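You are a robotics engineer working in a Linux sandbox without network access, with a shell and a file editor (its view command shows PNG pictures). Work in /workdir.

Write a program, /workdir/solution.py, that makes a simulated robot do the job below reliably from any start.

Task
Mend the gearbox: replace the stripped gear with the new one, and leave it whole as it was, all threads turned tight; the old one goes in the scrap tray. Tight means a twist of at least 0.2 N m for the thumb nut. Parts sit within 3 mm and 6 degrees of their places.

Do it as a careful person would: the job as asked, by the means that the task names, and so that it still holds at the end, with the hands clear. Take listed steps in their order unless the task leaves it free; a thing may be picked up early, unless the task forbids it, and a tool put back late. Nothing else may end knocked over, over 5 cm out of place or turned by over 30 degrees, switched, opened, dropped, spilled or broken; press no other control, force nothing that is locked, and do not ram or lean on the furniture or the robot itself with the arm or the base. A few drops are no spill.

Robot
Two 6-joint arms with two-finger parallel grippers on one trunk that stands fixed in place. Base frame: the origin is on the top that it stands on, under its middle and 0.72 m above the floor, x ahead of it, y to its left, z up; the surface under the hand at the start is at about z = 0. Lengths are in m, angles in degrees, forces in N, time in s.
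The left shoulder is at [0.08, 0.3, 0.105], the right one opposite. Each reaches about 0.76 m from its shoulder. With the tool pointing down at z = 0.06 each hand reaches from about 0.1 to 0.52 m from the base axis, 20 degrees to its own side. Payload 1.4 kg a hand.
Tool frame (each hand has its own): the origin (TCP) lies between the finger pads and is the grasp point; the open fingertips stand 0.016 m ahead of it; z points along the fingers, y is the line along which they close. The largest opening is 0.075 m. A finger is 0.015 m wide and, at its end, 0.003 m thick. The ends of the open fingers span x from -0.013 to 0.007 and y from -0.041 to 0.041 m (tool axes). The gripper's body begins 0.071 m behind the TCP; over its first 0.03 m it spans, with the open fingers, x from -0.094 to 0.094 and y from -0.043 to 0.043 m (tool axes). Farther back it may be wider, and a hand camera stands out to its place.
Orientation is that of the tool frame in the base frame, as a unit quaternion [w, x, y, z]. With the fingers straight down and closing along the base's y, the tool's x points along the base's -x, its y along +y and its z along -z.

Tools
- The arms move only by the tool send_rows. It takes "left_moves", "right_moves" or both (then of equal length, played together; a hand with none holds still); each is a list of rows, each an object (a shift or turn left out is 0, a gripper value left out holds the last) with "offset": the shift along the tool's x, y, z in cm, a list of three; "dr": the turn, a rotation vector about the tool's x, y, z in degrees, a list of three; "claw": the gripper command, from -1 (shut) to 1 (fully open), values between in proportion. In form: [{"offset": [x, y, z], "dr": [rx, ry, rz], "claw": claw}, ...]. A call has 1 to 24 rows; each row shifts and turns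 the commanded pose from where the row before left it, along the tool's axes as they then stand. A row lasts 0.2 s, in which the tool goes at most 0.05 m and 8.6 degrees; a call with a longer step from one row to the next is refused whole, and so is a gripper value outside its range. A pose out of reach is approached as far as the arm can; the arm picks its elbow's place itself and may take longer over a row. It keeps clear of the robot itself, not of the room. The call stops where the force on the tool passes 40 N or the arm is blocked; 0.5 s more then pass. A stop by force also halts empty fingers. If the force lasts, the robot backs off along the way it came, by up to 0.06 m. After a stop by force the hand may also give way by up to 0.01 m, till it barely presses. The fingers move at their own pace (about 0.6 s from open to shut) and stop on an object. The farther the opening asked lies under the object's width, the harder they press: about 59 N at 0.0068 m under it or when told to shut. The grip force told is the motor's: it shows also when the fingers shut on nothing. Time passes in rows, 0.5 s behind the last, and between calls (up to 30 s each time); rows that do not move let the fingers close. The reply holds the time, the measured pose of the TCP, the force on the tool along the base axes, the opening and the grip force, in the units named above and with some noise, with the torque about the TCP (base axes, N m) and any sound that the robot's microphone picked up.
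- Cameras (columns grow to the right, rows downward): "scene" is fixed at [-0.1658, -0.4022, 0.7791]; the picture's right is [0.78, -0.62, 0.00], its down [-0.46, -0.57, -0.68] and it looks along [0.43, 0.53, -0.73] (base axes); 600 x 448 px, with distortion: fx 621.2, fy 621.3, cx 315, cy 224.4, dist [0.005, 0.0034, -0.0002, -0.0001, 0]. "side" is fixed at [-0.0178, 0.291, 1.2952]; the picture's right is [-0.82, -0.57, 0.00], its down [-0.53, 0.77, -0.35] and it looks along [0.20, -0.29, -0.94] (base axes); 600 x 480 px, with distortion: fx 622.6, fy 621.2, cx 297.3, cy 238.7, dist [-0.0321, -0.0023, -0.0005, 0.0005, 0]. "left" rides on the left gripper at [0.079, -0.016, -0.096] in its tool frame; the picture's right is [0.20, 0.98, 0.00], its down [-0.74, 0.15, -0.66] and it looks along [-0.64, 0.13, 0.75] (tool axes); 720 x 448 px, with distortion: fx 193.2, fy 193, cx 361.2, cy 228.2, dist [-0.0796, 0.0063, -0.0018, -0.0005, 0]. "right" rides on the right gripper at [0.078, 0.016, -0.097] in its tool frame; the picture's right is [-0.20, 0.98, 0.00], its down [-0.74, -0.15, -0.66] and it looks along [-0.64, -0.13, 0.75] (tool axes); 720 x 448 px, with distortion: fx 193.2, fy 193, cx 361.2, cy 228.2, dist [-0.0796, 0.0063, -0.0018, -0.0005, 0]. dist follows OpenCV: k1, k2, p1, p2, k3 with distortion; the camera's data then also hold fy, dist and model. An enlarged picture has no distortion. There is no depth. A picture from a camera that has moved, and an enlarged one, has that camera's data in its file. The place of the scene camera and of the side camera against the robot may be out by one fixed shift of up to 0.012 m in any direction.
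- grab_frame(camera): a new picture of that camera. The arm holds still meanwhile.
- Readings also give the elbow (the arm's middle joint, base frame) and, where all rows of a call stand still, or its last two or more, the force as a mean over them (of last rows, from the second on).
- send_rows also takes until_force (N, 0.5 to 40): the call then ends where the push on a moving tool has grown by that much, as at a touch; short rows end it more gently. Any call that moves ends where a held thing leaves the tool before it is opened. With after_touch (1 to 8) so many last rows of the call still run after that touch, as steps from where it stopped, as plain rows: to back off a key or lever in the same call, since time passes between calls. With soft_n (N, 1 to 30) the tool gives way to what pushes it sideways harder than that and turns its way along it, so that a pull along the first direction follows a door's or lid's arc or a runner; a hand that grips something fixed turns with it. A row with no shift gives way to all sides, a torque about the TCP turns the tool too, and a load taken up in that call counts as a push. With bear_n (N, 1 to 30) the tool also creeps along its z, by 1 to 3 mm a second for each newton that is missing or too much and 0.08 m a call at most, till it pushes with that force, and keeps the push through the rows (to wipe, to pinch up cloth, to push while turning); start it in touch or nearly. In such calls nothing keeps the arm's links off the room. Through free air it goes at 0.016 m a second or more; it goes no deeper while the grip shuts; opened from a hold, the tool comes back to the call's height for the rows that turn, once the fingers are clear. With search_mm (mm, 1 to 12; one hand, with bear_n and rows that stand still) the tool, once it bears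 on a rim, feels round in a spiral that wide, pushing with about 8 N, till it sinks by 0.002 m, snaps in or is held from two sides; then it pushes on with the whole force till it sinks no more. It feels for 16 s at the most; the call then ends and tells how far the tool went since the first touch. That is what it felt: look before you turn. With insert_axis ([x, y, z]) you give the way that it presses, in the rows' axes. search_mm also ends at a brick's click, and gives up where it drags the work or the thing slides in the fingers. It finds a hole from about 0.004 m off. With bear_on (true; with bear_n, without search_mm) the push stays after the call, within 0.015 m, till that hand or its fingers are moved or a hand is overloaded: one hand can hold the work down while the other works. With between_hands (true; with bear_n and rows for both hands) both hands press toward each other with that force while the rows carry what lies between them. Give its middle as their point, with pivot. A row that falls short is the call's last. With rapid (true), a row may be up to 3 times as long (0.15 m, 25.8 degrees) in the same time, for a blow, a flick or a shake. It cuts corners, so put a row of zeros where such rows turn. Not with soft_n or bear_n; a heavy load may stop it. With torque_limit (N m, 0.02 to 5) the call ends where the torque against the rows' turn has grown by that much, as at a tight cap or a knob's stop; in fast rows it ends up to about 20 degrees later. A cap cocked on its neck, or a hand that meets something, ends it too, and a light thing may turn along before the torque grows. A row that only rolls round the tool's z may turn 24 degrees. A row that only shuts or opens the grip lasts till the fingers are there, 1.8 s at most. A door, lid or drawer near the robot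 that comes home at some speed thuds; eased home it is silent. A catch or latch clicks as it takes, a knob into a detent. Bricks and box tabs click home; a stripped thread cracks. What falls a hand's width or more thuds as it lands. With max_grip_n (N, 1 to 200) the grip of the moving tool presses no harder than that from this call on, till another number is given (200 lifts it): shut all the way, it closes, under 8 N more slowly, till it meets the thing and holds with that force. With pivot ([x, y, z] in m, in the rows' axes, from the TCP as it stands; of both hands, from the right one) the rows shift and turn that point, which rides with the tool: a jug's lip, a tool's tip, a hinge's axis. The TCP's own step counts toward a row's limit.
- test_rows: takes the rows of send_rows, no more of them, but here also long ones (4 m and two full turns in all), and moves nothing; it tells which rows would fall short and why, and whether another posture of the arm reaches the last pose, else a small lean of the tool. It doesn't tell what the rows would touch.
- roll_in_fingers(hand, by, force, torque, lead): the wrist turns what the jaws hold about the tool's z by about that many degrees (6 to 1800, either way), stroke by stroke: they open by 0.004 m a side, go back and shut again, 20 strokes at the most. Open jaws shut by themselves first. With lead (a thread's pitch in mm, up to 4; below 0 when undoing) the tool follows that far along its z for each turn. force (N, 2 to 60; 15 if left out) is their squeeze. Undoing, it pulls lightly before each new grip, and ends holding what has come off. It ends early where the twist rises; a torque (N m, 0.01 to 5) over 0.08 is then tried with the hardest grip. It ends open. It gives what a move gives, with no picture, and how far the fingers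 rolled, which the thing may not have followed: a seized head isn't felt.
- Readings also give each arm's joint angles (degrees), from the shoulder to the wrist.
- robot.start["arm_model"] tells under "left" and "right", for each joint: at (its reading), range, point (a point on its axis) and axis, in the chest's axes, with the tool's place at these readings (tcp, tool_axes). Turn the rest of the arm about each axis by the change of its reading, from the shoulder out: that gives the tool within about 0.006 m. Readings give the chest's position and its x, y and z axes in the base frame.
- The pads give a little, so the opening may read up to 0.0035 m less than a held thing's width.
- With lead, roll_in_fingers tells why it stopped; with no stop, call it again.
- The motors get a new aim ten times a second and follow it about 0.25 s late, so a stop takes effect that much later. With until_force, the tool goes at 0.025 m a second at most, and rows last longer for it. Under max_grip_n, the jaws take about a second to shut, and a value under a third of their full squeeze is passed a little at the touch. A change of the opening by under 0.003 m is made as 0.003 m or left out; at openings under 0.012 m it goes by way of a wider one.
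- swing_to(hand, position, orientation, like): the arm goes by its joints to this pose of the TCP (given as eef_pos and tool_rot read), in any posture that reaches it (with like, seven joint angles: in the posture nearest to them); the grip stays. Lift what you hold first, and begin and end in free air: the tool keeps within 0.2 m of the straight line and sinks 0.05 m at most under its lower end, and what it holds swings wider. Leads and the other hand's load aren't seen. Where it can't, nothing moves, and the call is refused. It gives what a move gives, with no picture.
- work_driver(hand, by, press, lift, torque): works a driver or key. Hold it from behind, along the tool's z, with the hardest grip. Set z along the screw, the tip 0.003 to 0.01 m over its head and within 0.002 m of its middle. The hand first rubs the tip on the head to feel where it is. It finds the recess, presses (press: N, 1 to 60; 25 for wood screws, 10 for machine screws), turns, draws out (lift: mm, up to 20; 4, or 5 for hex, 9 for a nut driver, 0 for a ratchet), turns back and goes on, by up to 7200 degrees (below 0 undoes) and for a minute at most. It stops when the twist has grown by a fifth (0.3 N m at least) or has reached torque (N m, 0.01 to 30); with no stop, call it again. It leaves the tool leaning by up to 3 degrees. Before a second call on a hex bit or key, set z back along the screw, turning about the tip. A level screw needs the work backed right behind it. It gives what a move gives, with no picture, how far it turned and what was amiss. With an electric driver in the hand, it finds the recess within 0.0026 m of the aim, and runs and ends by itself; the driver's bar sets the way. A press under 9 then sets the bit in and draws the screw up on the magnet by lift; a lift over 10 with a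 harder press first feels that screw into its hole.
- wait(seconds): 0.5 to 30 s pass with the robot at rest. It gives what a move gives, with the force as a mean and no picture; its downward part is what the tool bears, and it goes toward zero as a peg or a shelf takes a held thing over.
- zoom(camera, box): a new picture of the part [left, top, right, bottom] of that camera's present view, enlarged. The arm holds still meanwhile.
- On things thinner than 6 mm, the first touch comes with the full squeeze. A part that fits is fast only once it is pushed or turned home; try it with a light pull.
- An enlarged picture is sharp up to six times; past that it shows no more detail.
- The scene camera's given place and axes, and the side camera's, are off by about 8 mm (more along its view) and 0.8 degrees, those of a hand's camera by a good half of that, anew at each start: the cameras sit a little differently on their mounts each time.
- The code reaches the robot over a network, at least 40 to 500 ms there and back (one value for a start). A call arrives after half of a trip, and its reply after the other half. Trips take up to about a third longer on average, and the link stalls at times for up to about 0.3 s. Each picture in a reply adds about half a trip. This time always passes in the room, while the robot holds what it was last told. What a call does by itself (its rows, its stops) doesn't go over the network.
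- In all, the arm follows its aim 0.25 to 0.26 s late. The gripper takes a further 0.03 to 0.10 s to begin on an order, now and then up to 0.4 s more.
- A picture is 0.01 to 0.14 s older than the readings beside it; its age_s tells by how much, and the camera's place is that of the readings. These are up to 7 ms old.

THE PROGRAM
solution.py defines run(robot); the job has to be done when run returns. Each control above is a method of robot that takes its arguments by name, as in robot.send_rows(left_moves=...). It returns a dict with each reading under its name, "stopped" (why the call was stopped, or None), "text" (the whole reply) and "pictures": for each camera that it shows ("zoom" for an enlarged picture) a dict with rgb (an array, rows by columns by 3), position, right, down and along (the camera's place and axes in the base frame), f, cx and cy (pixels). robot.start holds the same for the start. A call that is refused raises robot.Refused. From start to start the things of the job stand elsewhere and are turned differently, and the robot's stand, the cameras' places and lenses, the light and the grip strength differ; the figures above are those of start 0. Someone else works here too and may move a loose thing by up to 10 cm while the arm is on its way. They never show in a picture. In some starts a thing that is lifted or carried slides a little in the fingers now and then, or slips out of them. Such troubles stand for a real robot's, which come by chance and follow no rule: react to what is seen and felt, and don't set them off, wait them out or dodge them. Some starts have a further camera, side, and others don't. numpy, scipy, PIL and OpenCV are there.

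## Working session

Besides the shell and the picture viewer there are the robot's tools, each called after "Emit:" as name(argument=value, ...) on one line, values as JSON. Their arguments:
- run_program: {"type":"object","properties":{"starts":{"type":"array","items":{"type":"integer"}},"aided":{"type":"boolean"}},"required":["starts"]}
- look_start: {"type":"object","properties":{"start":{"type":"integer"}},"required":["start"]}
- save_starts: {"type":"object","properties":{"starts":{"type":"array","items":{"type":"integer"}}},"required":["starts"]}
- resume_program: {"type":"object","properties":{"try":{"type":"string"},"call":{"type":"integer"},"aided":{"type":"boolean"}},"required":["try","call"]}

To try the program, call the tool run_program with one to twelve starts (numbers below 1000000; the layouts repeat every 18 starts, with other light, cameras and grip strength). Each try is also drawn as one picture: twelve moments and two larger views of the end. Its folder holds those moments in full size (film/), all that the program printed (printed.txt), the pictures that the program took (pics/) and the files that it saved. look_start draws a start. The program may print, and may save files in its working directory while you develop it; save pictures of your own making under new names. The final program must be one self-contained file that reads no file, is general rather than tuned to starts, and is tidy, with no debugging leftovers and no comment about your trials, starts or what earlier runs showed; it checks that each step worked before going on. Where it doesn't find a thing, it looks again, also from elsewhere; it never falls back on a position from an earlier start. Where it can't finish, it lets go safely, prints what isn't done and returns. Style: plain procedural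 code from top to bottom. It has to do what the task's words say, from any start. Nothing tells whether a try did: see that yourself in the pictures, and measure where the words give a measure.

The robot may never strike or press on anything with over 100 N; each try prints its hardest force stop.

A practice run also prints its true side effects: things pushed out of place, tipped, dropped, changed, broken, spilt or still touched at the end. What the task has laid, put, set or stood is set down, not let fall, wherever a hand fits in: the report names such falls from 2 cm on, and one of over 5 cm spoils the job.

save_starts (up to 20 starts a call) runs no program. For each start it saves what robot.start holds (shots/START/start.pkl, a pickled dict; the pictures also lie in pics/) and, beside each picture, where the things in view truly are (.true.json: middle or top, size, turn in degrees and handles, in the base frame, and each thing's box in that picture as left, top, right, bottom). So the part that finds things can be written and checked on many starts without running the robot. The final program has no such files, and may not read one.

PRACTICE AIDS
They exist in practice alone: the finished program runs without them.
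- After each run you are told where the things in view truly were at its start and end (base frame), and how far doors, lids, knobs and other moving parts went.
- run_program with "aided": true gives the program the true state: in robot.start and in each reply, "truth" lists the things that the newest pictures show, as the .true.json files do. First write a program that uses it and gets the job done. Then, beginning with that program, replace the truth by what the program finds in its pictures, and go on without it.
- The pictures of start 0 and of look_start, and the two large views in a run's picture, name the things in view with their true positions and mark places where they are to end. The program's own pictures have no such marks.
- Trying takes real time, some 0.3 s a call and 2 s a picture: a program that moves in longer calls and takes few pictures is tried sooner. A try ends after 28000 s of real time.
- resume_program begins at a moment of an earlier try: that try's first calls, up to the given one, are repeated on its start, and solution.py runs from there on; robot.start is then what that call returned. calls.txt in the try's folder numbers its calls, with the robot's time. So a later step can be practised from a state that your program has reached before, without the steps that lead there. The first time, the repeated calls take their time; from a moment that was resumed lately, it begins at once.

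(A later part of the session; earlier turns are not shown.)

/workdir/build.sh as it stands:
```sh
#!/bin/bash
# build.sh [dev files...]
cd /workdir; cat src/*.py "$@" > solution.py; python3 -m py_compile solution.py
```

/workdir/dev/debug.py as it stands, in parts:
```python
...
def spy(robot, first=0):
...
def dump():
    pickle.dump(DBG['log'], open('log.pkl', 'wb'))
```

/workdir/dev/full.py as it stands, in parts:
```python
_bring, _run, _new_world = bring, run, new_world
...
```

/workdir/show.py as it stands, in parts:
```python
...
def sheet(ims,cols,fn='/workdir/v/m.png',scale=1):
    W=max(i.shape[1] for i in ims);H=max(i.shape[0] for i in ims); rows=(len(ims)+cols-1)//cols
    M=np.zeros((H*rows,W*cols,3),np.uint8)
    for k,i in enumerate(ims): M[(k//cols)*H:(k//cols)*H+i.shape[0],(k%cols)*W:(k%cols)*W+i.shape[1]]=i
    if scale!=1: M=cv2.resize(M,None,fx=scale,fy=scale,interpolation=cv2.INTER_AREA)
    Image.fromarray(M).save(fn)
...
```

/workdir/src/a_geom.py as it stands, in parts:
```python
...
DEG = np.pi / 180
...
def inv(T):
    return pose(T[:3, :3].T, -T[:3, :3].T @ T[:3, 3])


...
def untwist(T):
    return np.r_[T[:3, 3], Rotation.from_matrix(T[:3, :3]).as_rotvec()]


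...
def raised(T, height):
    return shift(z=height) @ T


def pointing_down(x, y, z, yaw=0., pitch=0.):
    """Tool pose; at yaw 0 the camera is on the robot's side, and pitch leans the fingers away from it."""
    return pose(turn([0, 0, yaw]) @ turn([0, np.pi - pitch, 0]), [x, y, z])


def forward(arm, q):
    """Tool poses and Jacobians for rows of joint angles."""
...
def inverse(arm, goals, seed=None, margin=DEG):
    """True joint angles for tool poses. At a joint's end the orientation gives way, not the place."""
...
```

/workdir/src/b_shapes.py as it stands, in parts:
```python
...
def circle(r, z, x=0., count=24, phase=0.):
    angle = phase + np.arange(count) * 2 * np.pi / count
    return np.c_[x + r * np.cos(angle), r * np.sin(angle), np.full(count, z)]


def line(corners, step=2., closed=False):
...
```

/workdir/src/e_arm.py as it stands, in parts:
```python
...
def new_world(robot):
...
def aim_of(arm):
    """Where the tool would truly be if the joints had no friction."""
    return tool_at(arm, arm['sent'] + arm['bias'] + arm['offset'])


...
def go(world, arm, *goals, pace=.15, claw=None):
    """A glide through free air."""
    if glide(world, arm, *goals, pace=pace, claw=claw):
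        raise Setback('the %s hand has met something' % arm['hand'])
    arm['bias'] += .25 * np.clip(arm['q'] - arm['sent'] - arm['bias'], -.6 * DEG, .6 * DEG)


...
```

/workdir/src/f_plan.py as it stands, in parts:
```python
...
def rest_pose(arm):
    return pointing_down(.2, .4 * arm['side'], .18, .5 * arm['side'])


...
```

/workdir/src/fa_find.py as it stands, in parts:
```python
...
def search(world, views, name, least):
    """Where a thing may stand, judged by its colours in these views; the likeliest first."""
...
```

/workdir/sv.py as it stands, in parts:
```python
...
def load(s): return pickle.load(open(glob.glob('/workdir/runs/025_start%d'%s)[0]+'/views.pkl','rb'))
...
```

```bash
cd /workdir && cat src/d_vision.py src/da_colour.py; cat tr.sh st.sh show.py plansim.py
```

```text
# ---------------------------------------------------------------- fitting shapes to pictures
# A body is a shape with its pose in the camera's frame.

def camera_pose(pic):
    axes = np.array([pic['right'], pic['down'], pic['along']]).T
    return pose(Rotation.from_matrix(axes).as_matrix(), pic['position'])


def project(pic, points):
    depth = np.maximum(points[..., 2], 1e-3)
    x, y = points[..., 0] / depth, points[..., 1] / depth
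    if 'dist' in pic:
        k1, k2, p1, p2 = pic['dist'][:4]
        r = np.minimum(x * x + y * y, 9.)
        k = 1 + k1 * r + k2 * r * r
        x, y = x * k + 2 * p1 * x * y + p2 * (r + 2 * x * x), y * k + p1 * (r + 2 * y * y) + 2 * p2 * x * y
    return np.stack([pic['cx'] + pic['f'] * x, pic['cy'] + pic.get('fy', pic['f']) * y], -1)


def in_picture(pic, points, pixels):
    height, width = pic['rgb'].shape[:2]
    return (points[..., 2] > .02) & (pixels > 3).all(-1) & (pixels < [width - 4, height - 4]).all(-1)


def edges_of(shape, eye):
    points, directions = [np.zeros((0, 3))], [np.zeros((0, 3))]
    for feature in shape:
        if 'points' in feature:
            points.append(feature['points'])
            directions.append(feature['directions'])
        elif 'flank' in feature:
            r, z0, z1, x = feature['flank']
            away = eye[:2] - [x, 0]
            spread = np.arccos(min(1, r / np.linalg.norm(away)))
            z = np.linspace(z0, z1, 2 + int((z1 - z0) / .0012))
            for angle in np.arctan2(away[1], away[0]) + np.array([-spread, spread]):
                points.append(np.c_[0 * z + x + r * np.cos(angle), 0 * z + r * np.sin(angle), z])
                directions.append(np.tile([0, 0, 1.], (len(z), 1)))
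    return np.vstack(points), np.vstack(directions)


def hidden(points, bodies):
    covered = np.zeros(len(points), bool)
    for shape, T in bodies:
        back = inv(T)
        local = apply(back, points)
        for planes in (feature['planes'] for feature in shape if 'planes' in feature):
            start = local @ planes[:, :3].T + planes[:, 3]
            slope = planes[:, :3] @ back[:3, 3] + planes[:, 3] - start
            cross = -start / np.where(np.abs(slope) < 1e-12, 1e-12, slope)
            enter = np.maximum(np.where(slope < 0, cross, 0).max(1), 0)
            covered |= enter < np.minimum(np.where(slope >= 0, cross, 1).min(1), 1)
    return covered


def seen_edges(pic, shape, T, others):
    """Visible edge points in the shape's frame, their pixels and their normals in the picture."""
    local, directions = edges_of(shape, inv(T)[:3, 3])
    points = apply(T, local)
    pixels = project(pic, points)
    keep = in_picture(pic, points, pixels)
    keep[keep] = ~hidden(points[keep], [(shape, T)] + others)
    along = project(pic, apply(T, local[keep] + 1e-4 * directions[keep])) - pixels[keep]
    along /= np.linalg.norm(along, axis=1, keepdims=True) + 1e-12
    return local[keep], pixels[keep], np.c_[-along[:, 1], along[:, 0]]


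def sample(image, pixels):
    pixels = pixels.astype(np.float32)
    return cv2.remap(image, pixels[..., 0], pixels[..., 1], cv2.INTER_LINEAR, borderMode=cv2.BORDER_REPLICATE)


def tones(pic):
    if 'tones' not in pic:
        pic['tones'] = cv2.GaussianBlur(np.sqrt(pic['rgb'].astype(np.float32) + 12), (0, 0), .7)
    return pic['tones']


def edge_marks(pic, pixels, normals, reach):
    """Where each normal crosses an edge of the picture, and how clear that edge is."""
    steps = np.arange(-reach - 2., reach + 3)
    across = pixels[:, None] + normals[:, None] * steps[:, None]
    along = np.c_[normals[:, 1], -normals[:, 0]][:, None]
    profile = sum(sample(tones(pic), across + k * along) for k in (-1.2, 0, 1.2)) / 3
    slope = np.linalg.norm(profile[:, 2:] - profile[:, :-2], axis=2) / 2
    a, b, c = slope[:, :-2], slope[:, 1:-1], slope[:, 2:]
    peak = (b > a) & (b >= c)
    at = steps[2:-2] + np.where(peak, .5 * (a - c) / np.minimum(a - 2 * b + c, -1e-9), 0)
    return at, np.where(peak, b ** 2 / (b ** 2 + .35 ** 2), 0)


def fit_edges(pic, shape, T, others, expected, spread, reaches):
    """Pulls the shape onto the picture's edges; spread is how far it may be from the expected pose."""
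    prior = np.diag(1 / np.asarray(spread, float) ** 2)
    for reach in reaches:
        local, pixels, normals = seen_edges(pic, shape, T, others)
        if len(local) < 12:
            return {'T': T, 'info': np.zeros((6, 6)), 'share': 0., 'good': 0., 'score': -1.}
        at, clear = edge_marks(pic, pixels, normals, reach)
        J = np.stack([((project(pic, apply(T @ twist(v), local)) - pixels) * normals).sum(1) / 1e-5
                      for v in np.eye(6) * 1e-5], 1)
        gone = untwist(inv(expected) @ T)
        step = np.zeros(6)
        for width in np.geomspace(reach / 2, max(.7, reach / 6), 6):
            votes = clear * np.exp(-.5 * ((at - (J @ step)[:, None]) / width) ** 2)
            total = votes.sum(1)
            weight = total / (total + .25) / (4 * width ** 2)
            info = J.T @ (J * weight[:, None])
            pull = J.T @ (weight * (votes * at).sum(1) / (total + 1e-9))
            step = np.linalg.solve(info + prior, pull - prior @ gone)
        T = T @ twist(step)
    good = (clear * np.exp(-.5 * (at - (J @ step)[:, None]) ** 2)).max(1)
    gone = untwist(inv(expected) @ T)
    return {'T': T, 'info': info, 'share': good.mean(), 'good': good.sum(),
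            'score': good.sum() / (len(good) + 10) - .003 * gone @ prior @ gone}


def slide_to_match(pic, shape, T, others, span):
    """Moves the shape across the view, by up to span pixels, to where the edges run as it has them."""
    local, pixels, normals = seen_edges(pic, shape, T, others)
    if len(local) < 12:
        return T
    if 'grain' not in pic:
        half = cv2.resize(tones(pic), None, fx=.5, fy=.5, interpolation=cv2.INTER_AREA)
        gx, gy = cv2.Sobel(half, cv2.CV_32F, 1, 0) / 8, cv2.Sobel(half, cv2.CV_32F, 0, 1) / 8
        grain = np.dstack([(gx * gx - gy * gy).sum(2), 2 * (gx * gy).sum(2)])
        pic['grain'] = cv2.GaussianBlur(grain / ((gx * gx + gy * gy).sum(2) + .16)[..., None], (0, 0), .8)
    n = max(2, int(span / 2))
    grain = np.pad(pic['grain'], ((n, n), (n, n), (0, 0)))
    wanted = np.c_[normals[:, 0] ** 2 - normals[:, 1] ** 2, 2 * normals.prod(1)].astype(np.float32)
    score = sum(grain[y:y + 2 * n + 1, x:x + 2 * n + 1] @ k
                for (x, y), k in zip(np.round(pixels / 2 - .25).astype(int), wanted))
    y, x = np.unravel_index(score.argmax(), score.shape)
    depth = np.median(apply(T, local)[:, 2])
    return shift(*(2 * np.array([x - n, y - n]) * depth / pic['f'])) @ T


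def find_shape(pic, shape, guesses, others, spread, span):
    """The best fit from several guesses; span is how far off they may be, in m."""
    fits = []
    for guess in guesses:
        pixels = min(150, span * pic['f'] / max(.08, guess[2, 3]))
        for T in (guess, slide_to_match(pic, shape, guess, others, pixels)):
            fits.append(fit_edges(pic, shape, T, others, guess, spread, (9, 5, 3)))
        if span > .02:
            fits.append(fit_edges(pic, shape, T, others, guess, spread, (26, 15, 9, 5, 3)))
    return max(fits, key=lambda fit: fit['score'])


# ---------------------------------------------------------------- finding things by their colours
# A look is a list of (colour, weight, points); the points of one entry lie at one height.

CELL = .004
GRID = np.dstack(np.meshgrid(np.arange(0, .68, CELL), np.arange(-.7, .7, CELL), indexing='ij'))


def colours(pic):
    """Soft masks for each colour, judged against the table's wood."""
    if 'colours' not in pic:
        red, green, blue = np.log(cv2.GaussianBlur(pic['rgb'].astype(np.float32), (0, 0), .6) + 8).transpose(2, 0, 1)
        warm, cold = red - green, blue - green
        wood = (warm > .1) & (warm < .5) & (cold > -.9) & (cold < -.2) & (green > 4)
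        wood[len(wood) // 2:] = False
        warm, cold, light = (channel - np.median(channel[wood]) if wood.any() else channel - np.median(channel)
                             for channel in (warm, cold, green))

        def within(value, low, high, soft):
            return np.clip(np.minimum(value - low, high - value) / soft + .5, 0, 1)

        grey = within(cold, .13, .65, .1) * within(warm, -.33, .05, .1)
        masks = {'red': within(warm, .55, 9, .3),
                 'green': within(warm, -9, -.55, .2) * within(cold, -9, .05, .3),
                 'dull green': within(warm, -.75, -.27, .12) * within(cold, -.25, .4, .2),
                 'blue': within(cold, .7, 9, .3) * within(warm, -9, -.3, .2),
                 'yellow': within(cold, -9, -.45, .25) * within(warm, -.2, .45, .2),
                 'grey': grey * within(light, -1.4, 9, .4),
                 'black': within(light, -9, -1, .4) * within(warm, -.35, .15, .15),
                 'wood': within(cold, -.55, .11, .1) * within(warm, -.11, .33, .1) * within(light, -1.2, 9, .4)}
        printed = cv2.dilate(np.maximum(masks['blue'], masks['dull green']), np.ones((25, 25)))
        pic['colours'] = dict(masks, thing=1 - masks['wood'], printed=printed, ground=masks['wood'] + masks['red'],
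                              table=masks['wood'] * within(light, -.5, 9, .15))
    return pic['colours']


def patch(colour, weight, radii, z, x=0.):
    return colour, weight, np.vstack([circle(r, z, x, 4 + int(r / 2)) for r in radii]) * MM


def strip(colour, weight, corners, step=12., closed=False):
    return colour, weight, line(corners, step, closed)['points']


def border(colour, weight, a, b, z):
    return colour, weight, frame(a, b, z, step=14.)['points']


def round_look(colour, radius, z):
    return [patch(colour, 2, (.45 * radius, .8 * radius), z), patch('ground', 1, [radius + 7 + z / 3], 0)]


LOOKS = {
    'gearbox': [border('thing', 3, 125, 35, 14), border('grey', 1, 125, 34, 14), border('wood', 2, 140, 50, 0),
                patch('red', .7, (20, 26), 22, X_RED)],
    'tray': [border('red', 2, 71, 51, 28), border('red', 1, 45, 25, 4), border('wood', 2, 86, 66, 15)],
    'leaflet': [strip('grey', 2, [[-204, 4, 10], [204, 4, 10]]), strip('grey', 1, [[-204, 60, 150], [204, 60, 150]]),
                strip('printed', .7, [[-150, 45, 110], [150, 45, 110]]), strip('wood', 2, [[-204, -10, 0], [204, -10, 0]]),
                strip('wood', .7, [[-222, 0, 0], [-222, 30, 0]]), strip('wood', .7, [[222, 0, 0], [222, 30, 0]]),
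                strip('grey', .7, [[-200, 8, 20], [-180, 8, 20]]), strip('grey', .7, [[200, 8, 20], [180, 8, 20]])],
    'spool': round_look('grey', 21, 25), 'collar': round_look('grey', 12, 8), 'spacer': round_look('grey', 8, 8),
    'nut by the motor': round_look('yellow', 13, 10), 'nut by the spool': round_look('yellow', 13, 10),
    'blue gear': round_look('blue', 29, 19), 'new gear': round_look('green', 29, 19),
    'stripped gear': round_look('dull green', 29, 19),
    'motor': [patch('black', 1, (5, 12), 93), patch('yellow', .5, [14], 72), patch('thing', 2, [10], 40),
              patch('thing', 2, [6], 8), patch('wood', 1, [40], 0)],
    'cover': [border('grey', 2, 122, 18, 7), border('wood', 2, 138, 34, 3)],
}
YAWS = {'gearbox': np.arange(0, 360, 5), 'tray': np.arange(0, 180, 6), 'leaflet': np.arange(-140, -39, 3),
        'cover': np.arange(0, 180, 4)}


def open_view(pic, bodies):
    """A mask of the picture's pixels that show none of these bodies."""
    height, width = pic['rgb'].shape[:2]
    pixels = np.dstack(np.meshgrid(np.arange(1.5, width, 4), np.arange(1.5, height, 4)))
    lens = np.array([[pic['f'], 0, pic['cx']], [0, pic.get('fy', pic['f']), pic['cy']], [0, 0, 1]])
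    rays = cv2.undistortPoints(pixels.reshape(-1, 1, 2), lens, np.array(pic.get('dist', [0.] * 5)))[:, 0]
    clear = ~hidden(np.c_[rays, np.ones(len(rays))], bodies) & (np.linalg.norm(rays, axis=1) < 2.3)
    return cv2.resize(cv2.erode(clear.reshape(pixels.shape[:2]).astype(np.float32), np.ones((3, 3))), (width, height))


def on_grid(pic, camera, mask, colour, z):
    """A colour's mask laid on the table's grid at height z; where the picture does not tell, it is 0.3."""
    points = apply(inv(camera), np.dstack([GRID, np.full(GRID.shape[:2], z)]))
    pixels = project(pic, points)
    seen = in_picture(pic, points, pixels) * sample(mask, pixels)
    return (.3 + seen * (sample(colours(pic)[colour], pixels) - .3)).astype(np.float32)


def match_look(pic, camera, mask, look, yaws):
    """How well the look fits at each cell of the grid, at its best yaw; and that yaw."""
    pad = int(max(np.linalg.norm(points[:, :2], axis=1).max() for _, _, points in look) / CELL) + 2
    rows, columns = GRID.shape[:2]
    scores = np.zeros((len(yaws), rows, columns), np.float32)
    for colour, weight, points in look:
        layer = cv2.GaussianBlur(on_grid(pic, camera, mask, colour, points[0, 2]), (0, 0), .5)
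        layer = np.pad(layer, pad, constant_values=.3)
        for score, yaw in zip(scores, yaws):
            cells = np.round(apply(shift(yaw=yaw), points)[:, :2] / CELL).astype(int) + pad
            score += weight * np.log(sum(layer[i:i + rows, j:j + columns] for i, j in cells) / len(cells) + .03)
    return np.exp(scores.max(0) / sum(weight for _, weight, _ in look)), yaws[scores.argmax(0)]
#!/bin/bash
# tr.sh [run prefix] : trace without the noise
R=$(ls -d /workdir/runs/${1}* | tail -1); echo $R; grep -v -e 'CHECKPOINT $' -e 'zoom ' -e '^\[[0-9 s]*\] send_rows *$' $R/trace.txt | cut -c1-${2:-170}
#!/bin/bash
# st.sh run : one block per start with the notable events
for d in /workdir/runs/${1}*; do echo "## $(basename $d) last: $(grep '=====' $d/trace.txt | tail -1)"; grep -B${2:-0} -e SETBACK -e REFUSED -e Error -e 'left the tool' -e thud -e crack $d/trace.txt | cut -c1-150 | head -${3:-8}; done
"""show.py run n... : overlays of logged fits (with the current models)"""
import sys,glob,pickle
exec(''.join(open(f).read() for f in sorted(glob.glob('/workdir/src/*.py'))))
from PIL import Image
np.set_printoptions(precision=2,suppress=True,linewidth=200)
UNIT=np.array([1000]*3+[1/DEG]*3)
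def rundir(r): return glob.glob('/workdir/runs/%s*'%r)[0]
def fits(r):
    d=rundir(r); out=[]
    for e in pickle.load(open(d+'/log.pkl','rb')):
        if 'fit' in e: e['dir']=d; out.append(e)
    return out
def getpic(e):
    p=dict(e['pic']); p['rgb']=np.array(Image.open(e['dir']+'/'+p['file'])); return p
def shape_of(e):
    if 'shape' in e: return e['shape']
    if ':' in e['fit']:
        k=KINDS[e['fit'].split(':')[1]]; return k['body']+k['detail']
    s=list(BASE)
    for n in e['inbox']: s+=seated(KINDS[n]['body'],KINDS[n]['seat'])
    return s
def overlay(pic,items,others=[],k=1,gamma=1):
    im=cv2.resize(pic['rgb'],None,fx=k,fy=k,interpolation=cv2.INTER_CUBIC).copy()
    im=(255*(im/255.)**gamma).astype(np.uint8)
    for (shape,T),c in zip(items,[(255,0,255),(0,255,255),(255,255,0),(0,255,0)]*3):
        for u in seen_edges(pic,shape,T,others)[1]: cv2.circle(im,tuple(np.round(((u+.5)*k-.5)*16).astype(int).tolist()),14,c,-1,cv2.LINE_AA,4)
    return im
def sheet(ims,cols,fn='/workdir/v/m.png',scale=1):
    W=max(i.shape[1] for i in ims);H=max(i.shape[0] for i in ims); rows=(len(ims)+cols-1)//cols
    M=np.zeros((H*rows,W*cols,3),np.uint8)
    for k,i in enumerate(ims): M[(k//cols)*H:(k//cols)*H+i.shape[0],(k%cols)*W:(k%cols)*W+i.shape[1]]=i
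    if scale!=1: M=cv2.resize(M,None,fx=scale,fy=scale,interpolation=cv2.INTER_AREA)
    Image.fromarray(M).save(fn)
def rectify(pic,T,mode,x,half,lo,hi,k=10,z=0,grid=5):
    """T part->camera. mode 'side': plane through axis facing the camera; 'top': plane z"""
    eye=inv(T)[:3,3]; a=np.arctan2(eye[1],eye[0]-x*MM); s=np.array([-np.sin(a),np.cos(a),0])
    U,V=np.meshgrid((np.arange(2*half*k)+.5)/k-half,hi-(np.arange((hi-lo)*k)+.5)/k)
    P=(np.array([x,0,0])+U[...,None]*s+V[...,None]*np.array([0,0,1.])) if mode=='side' else np.dstack([U+x,V,0*U+z])
    uv=project(pic,apply(T,P*MM)).astype(np.float32)
    im=cv2.remap(pic['rgb'],uv[...,0],uv[...,1],cv2.INTER_CUBIC)
    im=(255*(im/255.)**.65).astype(np.uint8); g=im.copy()
    for v in range(int(np.ceil(lo/grid))*grid,hi,grid):
        cv2.line(g,(0,(hi-v)*k),(2*half*k,(hi-v)*k),(0,255,255),1); cv2.putText(im,str(v),(0,(hi-v)*k-1),0,.4,(255,0,255),1);cv2.putText(g,str(v),(0,(hi-v)*k-1),0,.4,(255,0,255),1)
    for u in range(-(half//grid)*grid,half,grid):
        cv2.line(g,((u+half)*k,0),((u+half)*k,(hi-lo)*k),(0,255,255) if u else (255,0,0),1)
    return cv2.addWeighted(im,.75,g,.25,0)
if __name__=='__main__':
    F=fits(sys.argv[1]); ims=[]
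    for n in sys.argv[2:]:
        es=[e for e in F if e['pic']['n']==int(n)]
        if es:
            last={e['fit']:e for e in es}
            ims.append(overlay(getpic(es[0]),[(shape_of(e),e['T']) for e in last.values()],gamma=.8))
        else: ims.append(np.array(Image.open(rundir(sys.argv[1])+'/p%04d.png'%int(n))))
        cv2.putText(ims[-1],n,(3,14),0,.5,(255,255,255),1)
    sheet(ims,2 if len(ims)>1 else 1)
"""offline planning on the true layouts"""
exec(open('/workdir/show.py').read().split("if __name__")[0])
from lay import truth
import time
def say(*a): pass
LEAF={4:(.52,-.108,-92),8:(.58,-.1,-90),9:(.538,.025,-93)}
def true_world(s):
    class R: start=pickle.load(open('/workdir/shots/%d/start.pkl'%s,'rb'))
    w=new_world(R); t=truth(s); P=lambda n: shift(*t[n]['centre'][:2],0,t[n]['yaw']*DEG)
    w['state'][24:]=*t['gearbox base']['centre'][:2],t['gearbox base']['yaw']*DEG; w['gearbox']='found'
    w['tray']=P('scrap tray'); w['leaflet']=(shift(*LEAF[s][:2],0,LEAF[s][2]*DEG) if s in LEAF else P('leaflet'))@shift(0,-.0965)
    w['parts']['new gear'].update(where='table',T=P('gear'))
    w['free']=(np.abs(GRID[...,1])<.56)&(GRID[...,0]>.06)&(GRID[...,0]<.6)
    return w
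def draw(w,extra):
    im=np.full((260,600,3),235,np.uint8); px=lambda p:(int(300-p[1]*450),int(255-p[0]*450))
    for p in np.vstack([obstacles(w)]+extra): cv2.circle(im,px(p),1,(0,0,int(min(255,p[2]*2000))),-1)
    return im
ims=[]
for s in map(int,sys.argv[1:]):
    w=true_world(s); t0=time.time(); out=[]; extra=[]
    f=lambda n,c,a,G:'%s %s%.0f/%d'%(n.split()[-1][:3] if n[:3]=='nut' else n[:4],a['hand'][0].upper() if a else '-',c,round(np.degrees(np.arcsin(-G[2,0]))) if a else 0)
    w['kept for cover']=None
    hold={n:w['parts'][n]['where'] for n in list(KINDS)[:5]}
    for n in hold: w['parts'][n]['where']='lost'
    w['kept for cover']=plan_parking(w,'cover')[3]
    for n in hold: w['parts'][n]['where']='box'
    for n in list(KINDS)[:8]:
        c,a,G,spot=plan_parking(w,n); out.append(f(n,c,a,G))
        if n in NUTS and a: out[-1]+='(%d)'%(np.ptp(stroke_of(w,a,n))/DEG)
        if a: w['parts'][n].update(where='table',T=spot)
        if n=='cover': w['kept for cover']=None
    for n,goal in (('stripped gear',raised(w['tray'],.004)),('new gear',seat_pose(w,'new gear'))):
        c,a,G=plan_move(w,n,part_pose(w,n),goal); out.append(f(n,c,a,G))
        if c>25:
            c,a,G,spot=plan_parking(w,n,goal); out.append('via:'+f(n,c,a,G))
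            if a: extra.append(apply(spot,circle(.03,.2)))
        if n[0]=='s': w['parts'][n].update(where='table',T=goal)
    print(s,' | '.join(out),'%.0fs'%(time.time()-t0),flush=True)
    ims.append(draw(w,extra)); cv2.putText(ims[-1],str(s),(5,20),0,.7,(255,0,0),2)
sheet(ims,3,'/workdir/v/plan%s.png'%sys.argv[1],scale=.75)
```

```bash
cd /workdir && ls runs | tail -12; grep -v '  fit' runs/028_start68/trace.txt | grep -n -B32 -A14 'something is under' | cut -c1-260
```

```text
025_start41
025_start44
025_start45
025_start46
025_start50
025_start51
025_start53
026_start44
027_start44
028_start57
028_start68
028_start69
146-[332 596s] PARK spacer right 5.27414368756426 [ 216. -160.] 0.0
147-[333 598s] travel 15.449999993317808 [ 365.66 -196.29  131.  ]
148-[335 603s] reach spacer 0.022 [ -0.82   0.41 -47.12  -0.29  -0.32  -0.2 ]
149-[337 605s] reach spacer 0.022 [-0.38 -1.17  0.68 -0.01  0.12  0.22]
150-[339 606s] reach spacer 0 [-0.9  -0.74 -2.65 -0.01  0.1   0.37]
151-[342 610s] lifted 27.00000000000001 0.6164119616275665 [-1.8 -1.5 -1.5] 0.0147
152-[344 612s] travel 14.450178896953208 [ 215.91 -159.07  101.  ]
153-[349 621s] down 0.003 1.0951894174115635 [-1.   0.8  7.8]
154-[353 624s] ===== blue gear table
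155-[353 624s] CHECKPOINT blue gear table
156-[353 624s] PARK blue gear right 6.5004047747032345 [228.  20.] 0.0
157-[354 627s] travel 38.43048319965932 [ 378.09 -155.26  123.  ]
158-[357 633s] reach blue gear 0.023 [ -0.54  -1.44 -38.17  -0.02  -0.24  -0.01]
159-[359 635s] reach blue gear 0.023 [-0.65 -0.83 -0.24  0.03 -0.1   0.42]
160-[361 637s] reach blue gear 0 [-0.5  -0.7   0.35  0.1   0.03  0.4 ]
161-[363 640s] lifted 47.99999999999999 12.908010615098428 [-1.2 -0.8 -2.9] 0.0166
162-[364 641s] lifted 12.908010615098428 -1.6247675581348708 [ 1.4  1.  -0.8] 0.0166
163-[366 642s] travel 15.68777543199968 [227.88  21.13 122.84]
164-[370 650s] down 0.003 3.3569693336184536 [-0.4  1.   6.7]
165-[374 654s] ===== stripped gear tray
166-[374 654s] CHECKPOINT stripped gear tray
167-[374 654s] MOVE stripped gear tray right 1001.9886059435796 0.0
168-[374 654s] PARK stripped gear right 13.203221156831688 [96. 92.] 0.0
169-[375 656s] travel 15.449999991003201 [ 366.15 -195.64  131.  ]
170-[377 661s] reach stripped gear 0.023 [ -0.52   1.37 -54.79  -0.35  -0.14  -0.22]
171-[379 663s] reach stripped gear 0.023 [ 0.12  1.32 -1.03 -0.33 -0.07  0.15]
172-[381 665s] reach stripped gear 0 [ 0.47 -0.66 -0.95  0.04  0.16  0.41]
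173-[383 668s] lifted 58.00000000000001 23.218882884725094 [-0.6 -0.3 -3.6] 0.017
174-[384 669s] lifted 23.218882884725094 -2.5194167065103192 [-0.9  0.  -3.2] 0.017
175-[386 671s] travel 11.115918939816813 [ 96.07  91.59 139.45]
176-[387 675s] send_rows  right hand out of reach, approached as far as the arm can: row 16 (row 16: the arm would meet the other arm; short by 0.009 m and 2.0 degrees)
177-[390 678s] down 0.003 76.84273274226419 [-0.7  2.1  0.7]
178:[390 678s] SETBACK something is under the stripped gear
179-[393 682s] travel 21.105491026041467 [180.05  91.62 130.  ]
180-[397 686s] down 0.003 5.174825818400876 [-0.1  4.7  8.1]
181-[401 690s] MOVE stripped gear tray left 2.584079195293852 0.0
182-[402 691s] travel 51.82707807165202 [ 200. -400.  180.]
183-[405 701s] travel 28.161801071933727 [175.63  91.28 149.82]
184-[408 708s] reach stripped gear 0.023 [ -7.2    0.16 -86.17  -0.2   -0.12  -0.04]
185-[410 710s] reach stripped gear 0.023 [-2.38 -1.9   0.69 -0.29 -0.12 -0.  ]
186-[413 713s] reach stripped gear 0 [ 0.63 -0.71  0.46  0.14 -0.15  0.37]
187-[415 716s] lifted 18.482694688472034 -2.4077207901370725 [-0.1  0.6 -1.3] 0.0166
188-[417 717s] travel 15.700555856265664 [331.84 244.1   88.02]
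189-[419 722s]   search tray p419 0.78 [340. 248.] 90
190-[420 723s] travel 25.576605427723045 [339.84 248.1   87.83]
191-[424 727s] down 0.003 1.529139909217464 [ 0.5 -1.1  6.6]
192-[428 730s] ===== new gear box
```

```bash
cd /workdir && grep -h 'out of reach\|short by\|fell short\|meet the robot' runs/028_*/trace.txt | cut -c1-330 | awk '{k=$0; gsub(/[0-9.-]+/,"",k); if(c[k]++<3) print}' | head -20; for d in runs/028_*; do echo $d $(grep -c 'out of reach' $d/trace.txt); done
```

```text
[387 675s] send_rows  right hand out of reach, approached as far as the arm can: row 16 (row 16: the arm would meet the other arm; short by 0.009 m and 2.0 degrees)
[541 893s] send_rows  right hand out of reach, approached as far as the arm can: row 1 (row 1: the arm would meet the robot's body; short by 0.007 m and 0.0 degrees)
[564 916s] send_rows  right hand out of reach, approached as far as the arm can: row 1 (row 1: the arm would meet the robot's body; short by 0.009 m and 0.0 degrees)
[585 938s] send_rows  right hand out of reach, approached as far as the arm can: row 8 (row 8: the arm would meet the robot's body; short by 0.005 m and 0.0 degrees)
runs/028_start57 0
runs/028_start68 17
runs/028_start69 0
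```

```bash
cd /workdir && cat > dev/x9.py <<'EOF'


def run(robot):
    robot = spy(robot)
    world = _new_world(robot)
    L, R = world['arms']['left'], world['arms']['right']
    go(world, L, pointing_down(.38, .3, .18, 0, .2), rest_pose(L))
    go(world, R, pointing_down(.38, -.3, .18, 0, .2), pointing_down(.25, -.2, .18))
    rng = np.random.default_rng(int(robot.start['right_eef_pos'][2] * 1e5))
    out = []
    t0 = time.time()
    for k in range(700):
        x, y = rng.uniform(.02, .26), rng.uniform(-.5, .3)
        z = rng.choice([.02, .05, .1, .18])
        away = np.array([x, y]) - R['point'][0, :2]
        T = pointing_down(x, y, z, np.arctan2(away[1], away[0]) + rng.uniform(-2.1, 2.1), rng.choice([0, 0, 0, -12, 12, 25]) * DEG)
        q, e = inverse(R, [T])
        if np.linalg.norm(e[0, :3]) > .001 or np.linalg.norm(e[0, 3:]) > DEG: continue
        poses = [aim_of(R), raised(T, .2 - z), T]
        moves = [untwist(inv(a) @ b) for a, b in zip(poses, poses[1:])]
        rows = [{'offset': (100 * m[:3]).tolist(), 'dr': (m[3:] / DEG).tolist()} for m in moves]
        try:
            r = robot.test_rows(right_moves=rows)
        except robot.Refused as ex:
            out.append((T, q[0], 'REFUSED ' + str(ex))); continue
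        out.append((T, q[0], r['text']))
    pickle.dump((out, {h: {k: v for k, v in a.items() if k != 'lens'} for h, a in world['arms'].items()}, list(r.keys())), open('probe.pkl', 'wb'))
EOF
./build.sh dev/debug.py dev/x9.py
```

```text
(no output)
```

Emit:
run_program(starts=[1,2])

```text
start 1: the program crashed; ended at 0 s after 0 calls; force stops 0; side effects: none; picture: runs/029_start1/film.png
truly, at the start (base frame, m): gearbox base middle [0.235, 0.218, 0.038], turned -129.0 degrees; output gear middle [0.197, 0.171, 0.054], turned -129.0 degrees; spacer middle [0.25, 0.238, 0.019], turned -129.0 degrees; gear middle [0.325, -0.007, 0.016], turned -3.0 degrees; blue gear middle [0.25, 0.238, 0.04], turned -129.0 degrees; pillar middle [0.305, 0.306, 0.035], turned -129.0 degrees; pillar middle [0.165, 0.131, 0.035], turned -129.0 degrees; gearbox cover middle [0.235, 0.218, 0.063], turned -129.0 degrees; shaft collar middle [0.197, 0.171, 0.068], turned -129.0 degrees; thumb nut middle [0.305, 0.306, 0.07], turned -129.0 degrees; thumb nut middle [0.165, 0.131, 0.07], turned -129.0 degrees; winch motor middle [0.277, 0.271, 0.082], turned -129.0 degrees; spool middle [0.197, 0.171, 0.088], turned -129.0 degrees; stripped gear middle [0.224, 0.204, 0.03], turned -129.0 degrees; scrap tray top [0.274, 0.51, 0.004], turned -87.0 degrees; leaflet middle [0.52, 0.267, 0.133], turned -84.0 degrees
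truly, at the end (base frame, m): gearbox base middle [0.235, 0.218, 0.038], turned -129.0 degrees; output gear middle [0.197, 0.171, 0.054], turned -129.0 degrees; spacer middle [0.25, 0.238, 0.019], turned -129.0 degrees; gear middle [0.325, -0.007, 0.016], turned -3.0 degrees; blue gear middle [0.25, 0.238, 0.04], turned -129.0 degrees; pillar middle [0.305, 0.306, 0.035], turned -129.0 degrees; pillar middle [0.165, 0.131, 0.035], turned -129.0 degrees; gearbox cover middle [0.235, 0.218, 0.063], turned -129.0 degrees; shaft collar middle [0.197, 0.171, 0.068], turned -129.0 degrees; thumb nut middle [0.305, 0.306, 0.07], turned -129.0 degrees; thumb nut middle [0.165, 0.131, 0.07], turned -129.0 degrees; winch motor middle [0.277, 0.271, 0.082], turned -129.0 degrees; spool middle [0.197, 0.171, 0.088], turned -129.0 degrees; stripped gear middle [0.224, 0.204, 0.03], turned -129.0 degrees; scrap tray top [0.274, 0.51, 0.004], turned -87.0 degrees; leaflet middle [0.52, 0.267, 0.133], turned -84.0 degrees
Traceback (most recent call last):
  File "solution.py", line 1975, in run
    world = _new_world(robot)
            ^^^^^^^^^^
NameError: name '_new_world' is not defined. Did you mean: 'new_world'?

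start 2: the program crashed; ended at 0 s after 0 calls; force stops 0; side effects: none; picture: runs/029_start2/film.png
truly, at the start (base frame, m): gearbox base middle [0.183, 0.05, 0.038], turned -92.0 degrees; output gear middle [0.181, -0.01, 0.054], turned -92.0 degrees; gear middle [0.385, -0.149, 0.016], turned -153.0 degrees; blue gear middle [0.184, 0.075, 0.04], turned -92.0 degrees; pillar middle [0.188, 0.162, 0.035], turned -92.0 degrees; gearbox cover middle [0.183, 0.05, 0.063], turned -92.0 degrees; thumb nut middle [0.188, 0.162, 0.07], turned -92.0 degrees; thumb nut middle [0.179, -0.062, 0.07], turned -92.0 degrees; winch motor middle [0.186, 0.117, 0.082], turned -92.0 degrees; spool middle [0.181, -0.01, 0.088], turned -92.0 degrees; stripped gear middle [0.182, 0.033, 0.03], turned -92.0 degrees; scrap tray top [0.379, 0.045, 0.004], turned -138.0 degrees; scrap tray middle [0.379, 0.045, 0.015], turned -138.0 degrees; leaflet middle [0.6, -0.103, 0.133], turned -95.0 degrees
truly, at the end (base frame, m): gearbox base middle [0.183, 0.05, 0.038], turned -92.0 degrees; output gear middle [0.181, -0.01, 0.054], turned -92.0 degrees; gear middle [0.385, -0.149, 0.016], turned -153.0 degrees; blue gear middle [0.184, 0.075, 0.04], turned -92.0 degrees; pillar middle [0.188, 0.162, 0.035], turned -92.0 degrees; gearbox cover middle [0.183, 0.05, 0.063], turned -92.0 degrees; thumb nut middle [0.188, 0.162, 0.07], turned -92.0 degrees; thumb nut middle [0.179, -0.062, 0.07], turned -92.0 degrees; winch motor middle [0.186, 0.117, 0.082], turned -92.0 degrees; spool middle [0.181, -0.01, 0.088], turned -92.0 degrees; stripped gear middle [0.182, 0.033, 0.03], turned -92.0 degrees; scrap tray top [0.379, 0.045, 0.004], turned -138.0 degrees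; scrap tray middle [0.379, 0.045, 0.015], turned -138.0 degrees; leaflet middle [0.6, -0.103, 0.133], turned -95.0 degrees
Traceback (most recent call last):
  File "solution.py", line 1975, in run
    world = _new_world(robot)
            ^^^^^^^^^^
NameError: name '_new_world' is not defined. Did you mean: 'new_world'?
```

```bash
cd /workdir && sed -i 's/_new_world/new_world/' dev/x9.py && ./build.sh dev/debug.py dev/x9.py
```

```text
(no output)
```

Emit:
run_program(starts=[1])

```text
start 1: the program ran to its end; ended at 114 s after 447 calls; force stops 0; side effects: none; picture: runs/030_start1/film.png
truly, at the start (base frame, m): gearbox base middle [0.235, 0.218, 0.038], turned -129.0 degrees; output gear middle [0.197, 0.171, 0.054], turned -129.0 degrees; spacer middle [0.25, 0.238, 0.019], turned -129.0 degrees; gear middle [0.325, -0.007, 0.016], turned -3.0 degrees; blue gear middle [0.25, 0.238, 0.04], turned -129.0 degrees; pillar middle [0.305, 0.306, 0.035], turned -129.0 degrees; pillar middle [0.165, 0.131, 0.035], turned -129.0 degrees; gearbox cover middle [0.235, 0.218, 0.063], turned -129.0 degrees; shaft collar middle [0.197, 0.171, 0.068], turned -129.0 degrees; thumb nut middle [0.305, 0.306, 0.07], turned -129.0 degrees; thumb nut middle [0.165, 0.131, 0.07], turned -129.0 degrees; winch motor middle [0.277, 0.271, 0.082], turned -129.0 degrees; spool middle [0.197, 0.171, 0.088], turned -129.0 degrees; stripped gear middle [0.224, 0.204, 0.03], turned -129.0 degrees; scrap tray top [0.274, 0.51, 0.004], turned -87.0 degrees; leaflet middle [0.52, 0.267, 0.133], turned -84.0 degrees
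truly, at the end (base frame, m): gearbox base middle [0.235, 0.218, 0.038], turned -129.0 degrees; output gear middle [0.197, 0.171, 0.054], turned -129.0 degrees; spacer middle [0.25, 0.238, 0.019], turned -129.0 degrees; gear middle [0.325, -0.007, 0.016], turned -3.0 degrees; blue gear middle [0.25, 0.238, 0.04], turned -129.0 degrees; pillar middle [0.305, 0.306, 0.035], turned -129.0 degrees; pillar middle [0.165, 0.131, 0.035], turned -129.0 degrees; gearbox cover middle [0.235, 0.218, 0.063], turned -129.0 degrees; shaft collar middle [0.197, 0.171, 0.068], turned -129.0 degrees; thumb nut middle [0.305, 0.306, 0.07], turned -129.0 degrees; thumb nut middle [0.165, 0.131, 0.07], turned -129.0 degrees; winch motor middle [0.277, 0.271, 0.082], turned -129.0 degrees; spool middle [0.197, 0.171, 0.088], turned -129.0 degrees; stripped gear middle [0.224, 0.204, 0.03], turned -129.0 degrees; scrap tray top [0.274, 0.51, 0.004], turned -87.0 degrees; scrap tray middle [0.274, 0.51, 0.015], turned -87.0 degrees
```

```bash
cd /workdir && cat > t3.py <<'EOF'
exec(open('/workdir/show.py').read().split("if __name__")[0])
import re, collections
out, arms, keys = pickle.load(open('runs/030_start1/probe.pkl','rb'))
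print(keys, len(out))
c=collections.Counter(re.sub(r'[-0-9.]+','#',t)[:260] for _,_,t in out)
for k,v in c.most_common(12): print(v, repr(k))
EOF
python3 t3.py
```

```text
['stopped', 'text', 'every row is in reach', 'pictures'] 443
152 'right hand would fall short: row # (row #: joint # at its end (# is at the shoulder); short by # m and # degrees; another posture of the arm reaches the last pose)'
96 'right hand would fall short: row #, # (row #: joint # at its end (# is at the shoulder); short by # m and # degrees; another posture of the arm reaches the last pose)'
81 'right hand would fall short: row #, # (row #: joint # at its end (# is at the shoulder); short by # m and # degrees; no clear posture reaches the last pose from here)'
54 'right hand would fall short: row #, # (row #: joint # at its end (# is at the shoulder); short by # m and # degrees; no clear posture reaches the last pose from here; it does with the tool turned by [#, #, #] degrees about the base axes)'
52 'every row is in reach'
2 "right hand would fall short: row # (row #: the arm would meet the robot's body; short by # m and # degrees; no clear posture reaches the last pose from here)"
2 'right hand would fall short: row # (row #: joint # at its end (# is at the shoulder); short by # m and # degrees; no clear posture reaches the last pose from here; it does with the tool turned by [#, #, #] degrees about the base axes)'
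2 "right hand would fall short: row # (row #: the arm would meet the robot's body; short by # m and # degrees; no clear posture reaches the last pose from here; it does with the tool turned by [#, #, #] degrees about the base axes)"
1 'right hand would fall short: row #, # (row #: the arm would meet the other arm; short by # m and # degrees; no clear posture reaches the last pose from here)'
1 'right hand would fall short: row #, # (row #: the arm would meet the other arm; short by # m and # degrees; no clear posture reaches the last pose from here; it does with the tool turned by [#, #, #] degrees about the base axes)'
```

```bash
cd /workdir && cat > dev/x9.py <<'EOF'


def run(robot):
    robot = spy(robot)
    world = new_world(robot)
    L, R = world['arms']['left'], world['arms']['right']
    go(world, L, pointing_down(.38, .3, .18, 0, .2), rest_pose(L))
    go(world, R, pointing_down(.38, -.3, .18, 0, .2), pointing_down(.25, -.2, .18))
    rng = np.random.default_rng(int(robot.start['right_eef_pos'][2] * 1e5))
    out = []
    for k in range(1200):
        which = k % 3
        c = np.array([[.06, -.3], [0, 0], [.06, .3]][which])
        a = [rng.uniform(-1.4, 1.4), rng.uniform(-1., 1.), rng.uniform(-1.7, -.7)][which]
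        d = np.array([np.cos(a), np.sin(a)])
        z = rng.choice([.015, .03, .05, .1, .15])
        rel, pitch = rng.uniform(-2.1, 2.1), rng.choice([0, 0, 0, -12, 12, 25]) * DEG
        Ts = []
        for r in np.linspace(.22, .22 - .15, 16) + (which == 2) * .06:
            p = c + r * d
            away = p - R['point'][0, :2]
            Ts.append(pointing_down(*p, z, np.arctan2(away[1], away[0]) + rel, pitch))
        q, e = inverse(R, Ts)
        if np.linalg.norm(e[0, :3]) > .001 or np.linalg.norm(e[0, 3:]) > DEG: continue
        way = forward(R, R['sent'] + (q[0] - R['sent']) * np.linspace(0, 1, 9)[:-1, None])[0]
        poses = list(way) + Ts
        moves = [untwist(inv(a) @ b) for a, b in zip(poses, poses[1:])]
        rows = [{'offset': (100 * m[:3]).tolist(), 'dr': (m[3:] / DEG).tolist()} for m in moves]
        try:
            r = robot.test_rows(right_moves=rows)
        except robot.Refused as ex:
            continue
        out.append((which, rel, pitch, z, np.array(poses[1:]), e, r['text']))
    pickle.dump((out, {h: {k: v for k, v in a.items() if k != 'lens'} for h, a in world['arms'].items()}, list(r.keys())), open('probe.pkl', 'wb'))
EOF
./build.sh dev/debug.py dev/x9.py
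```

```text
(no output)
```

Emit:
run_program(starts=[1])

```text
start 1: the program ran to its end; ended at 265 s after 1084 calls; force stops 0; side effects: none; picture: runs/031_start1/film.png
truly, at the start (base frame, m): gearbox base middle [0.235, 0.218, 0.038], turned -129.0 degrees; output gear middle [0.197, 0.171, 0.054], turned -129.0 degrees; spacer middle [0.25, 0.238, 0.019], turned -129.0 degrees; gear middle [0.325, -0.007, 0.016], turned -3.0 degrees; blue gear middle [0.25, 0.238, 0.04], turned -129.0 degrees; pillar middle [0.305, 0.306, 0.035], turned -129.0 degrees; pillar middle [0.165, 0.131, 0.035], turned -129.0 degrees; gearbox cover middle [0.235, 0.218, 0.063], turned -129.0 degrees; shaft collar middle [0.197, 0.171, 0.068], turned -129.0 degrees; thumb nut middle [0.305, 0.306, 0.07], turned -129.0 degrees; thumb nut middle [0.165, 0.131, 0.07], turned -129.0 degrees; winch motor middle [0.277, 0.271, 0.082], turned -129.0 degrees; spool middle [0.197, 0.171, 0.088], turned -129.0 degrees; stripped gear middle [0.224, 0.204, 0.03], turned -129.0 degrees; scrap tray top [0.274, 0.51, 0.004], turned -87.0 degrees; leaflet middle [0.52, 0.267, 0.133], turned -84.0 degrees
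truly, at the end (base frame, m): gearbox base middle [0.235, 0.218, 0.038], turned -129.0 degrees; output gear middle [0.197, 0.171, 0.054], turned -129.0 degrees; spacer middle [0.25, 0.238, 0.019], turned -129.0 degrees; gear middle [0.325, -0.007, 0.016], turned -3.0 degrees; blue gear middle [0.25, 0.238, 0.04], turned -129.0 degrees; pillar middle [0.305, 0.306, 0.035], turned -129.0 degrees; pillar middle [0.165, 0.131, 0.035], turned -129.0 degrees; gearbox cover middle [0.235, 0.218, 0.063], turned -129.0 degrees; shaft collar middle [0.197, 0.171, 0.068], turned -129.0 degrees; thumb nut middle [0.305, 0.306, 0.07], turned -129.0 degrees; thumb nut middle [0.165, 0.131, 0.07], turned -129.0 degrees; winch motor middle [0.277, 0.271, 0.082], turned -129.0 degrees; spool middle [0.197, 0.171, 0.088], turned -129.0 degrees; stripped gear middle [0.224, 0.204, 0.03], turned -129.0 degrees; scrap tray top [0.274, 0.51, 0.004], turned -87.0 degrees; scrap tray middle [0.274, 0.51, 0.015], turned -87.0 degrees
```

```bash
cd /workdir && cat > t3.py <<'EOF'
exec(open('/workdir/show.py').read().split("if __name__")[0])
import re, collections
out, arms, keys = pickle.load(open('runs/031_start1/probe.pkl','rb'))
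c=collections.Counter((o[0],re.sub(r'[-0-9.]+(, [0-9]+)*','#',o[-1])[:90]) for o in out)
for k,v in c.most_common(12): print(v, repr(k))
print([o[-1] for o in out if 'meet' in o[-1]][:3])
rows=[]
for which,rel,pitch,z,P,e,t in out:
    m=re.search(r'\(row (\d+): (.*?); short by ([0-9.]+) m',t)
    f=re.search(r'short: row (\d+)',t)
    if m and 'meet' in m.group(2):
        n=int(f.group(1)); 
        if n>8: rows.append((which,'other' in m.group(2),rel,pitch,z,P[n-2],P[n-1],float(m.group(3)),int(m.group(1))-n))
print(len(rows), collections.Counter((r[0],r[1],r[-1]) for r in rows))
pickle.dump((rows,out,arms),open('probe2.pkl','wb'))
print(arms['right']['point'], arms['right']['axis'])
EOF
python3 t3.py
```

```text
333 (0, "right hand would fall short: row # (row #: the arm would meet the robot's body; short by #")
270 (1, "right hand would fall short: row # (row #: the arm would meet the robot's body; short by #")
166 (2, "right hand would fall short: row # (row #: the arm would meet the robot's body; short by #")
110 (2, 'right hand would fall short: row # (row #: joint # at its end (# is at the shoulder); shor')
62 (1, 'every row is in reach')
54 (2, 'right hand would fall short: row # (row #: the arm would meet the other arm; short by # m ')
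51 (0, 'right hand would fall short: row # (row #: joint # at its end (# is at the shoulder); shor')
28 (2, 'every row is in reach')
3 (0, 'every row is in reach')
2 (1, 'right hand would fall short: row # (row #: the arm would meet the other arm; short by # m ')
1 (2, "right hand would fall short: row # (row #: the arm can't take that pose from this posture;")
["right hand would fall short: row 19, 20, 21, 22, 23 (row 19: the arm would meet the robot's body; short by 0.006 m and 0.0 degrees; no clear posture reaches the last pose from here)", "right hand would fall short: row 19, 20, 21, 22, 23 (row 19: the arm would meet the robot's body; short by 0.006 m and 1.0 degrees; no clear posture reaches the last pose from here)", "right hand would fall short: row 18, 19, 20, 21, 22, 23 (row 18: the arm would meet the robot's body; short by 0.005 m and 0.0 degrees; no clear posture reaches the last pose from here)"]
718 Counter({(0, False, 0): 332, (1, False, 0): 255, (2, False, 0): 77, (2, True, 0): 54})
[[ 0.06 -0.3   0.06]
 [ 0.08 -0.3   0.1 ]
 [ 0.19 -0.3   0.34]
 [ 0.45 -0.3   0.36]
 [ 0.48 -0.3   0.29]
 [ 0.44 -0.3   0.25]] [[ 0.    0.    1.  ]
 [-0.01  1.    0.  ]
 [-0.01  1.    0.  ]
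 [-0.01  1.    0.  ]
 [-1.   -0.01  0.02]
 [-0.02  0.01 -1.  ]]
```

```bash
cd /workdir && cat > t3.py <<'EOF'
exec(open('/workdir/show.py').read().split("if __name__")[0])
rows,out,arms=pickle.load(open('probe2.pkl','rb'))
ims=[]
for z in (.015,.03,.05,.1,.15):
  for ps in ((0,),(12,25),(-12,)):
    im=np.full((330,700,3),255,np.uint8); px=lambda p:(int(450-p[1]*800),int(300-p[0]*1000))
    px=lambda p:(int(250-p[1]*800),int(250-p[0]*800))
    for c in ((.06,-.3),(0,0),(.06,.3)):
        for r in (.05,.1,.15): cv2.circle(im,px(c),int(r*800),(200,200,200),1)
    for which,other,rel,pitch,zz,A,B,short,_ in rows:
        if zz==z and round(pitch/DEG) in ps:
            d=(A[:3,3]-B[:3,3]); p=B[:3,3]+d/np.linalg.norm(d)*min(short,.01)
            cv2.circle(im,px(p),2,(255,0,0) if not other else (0,0,255),-1)
            cv2.line(im,px(p),px(p+B[:3,0]*.015),(0,160,0),1)
    cv2.putText(im,'z %.3f pitch %s'%(z,ps),(5,20),0,.6,(0,0,0),1); ims.append(im[:300,:660])
sheet([ims[i] for i in (0,1,2,6,7,8,12,13,14)],3)
EOF
python3 t3.py
```

```text
(no output)
```

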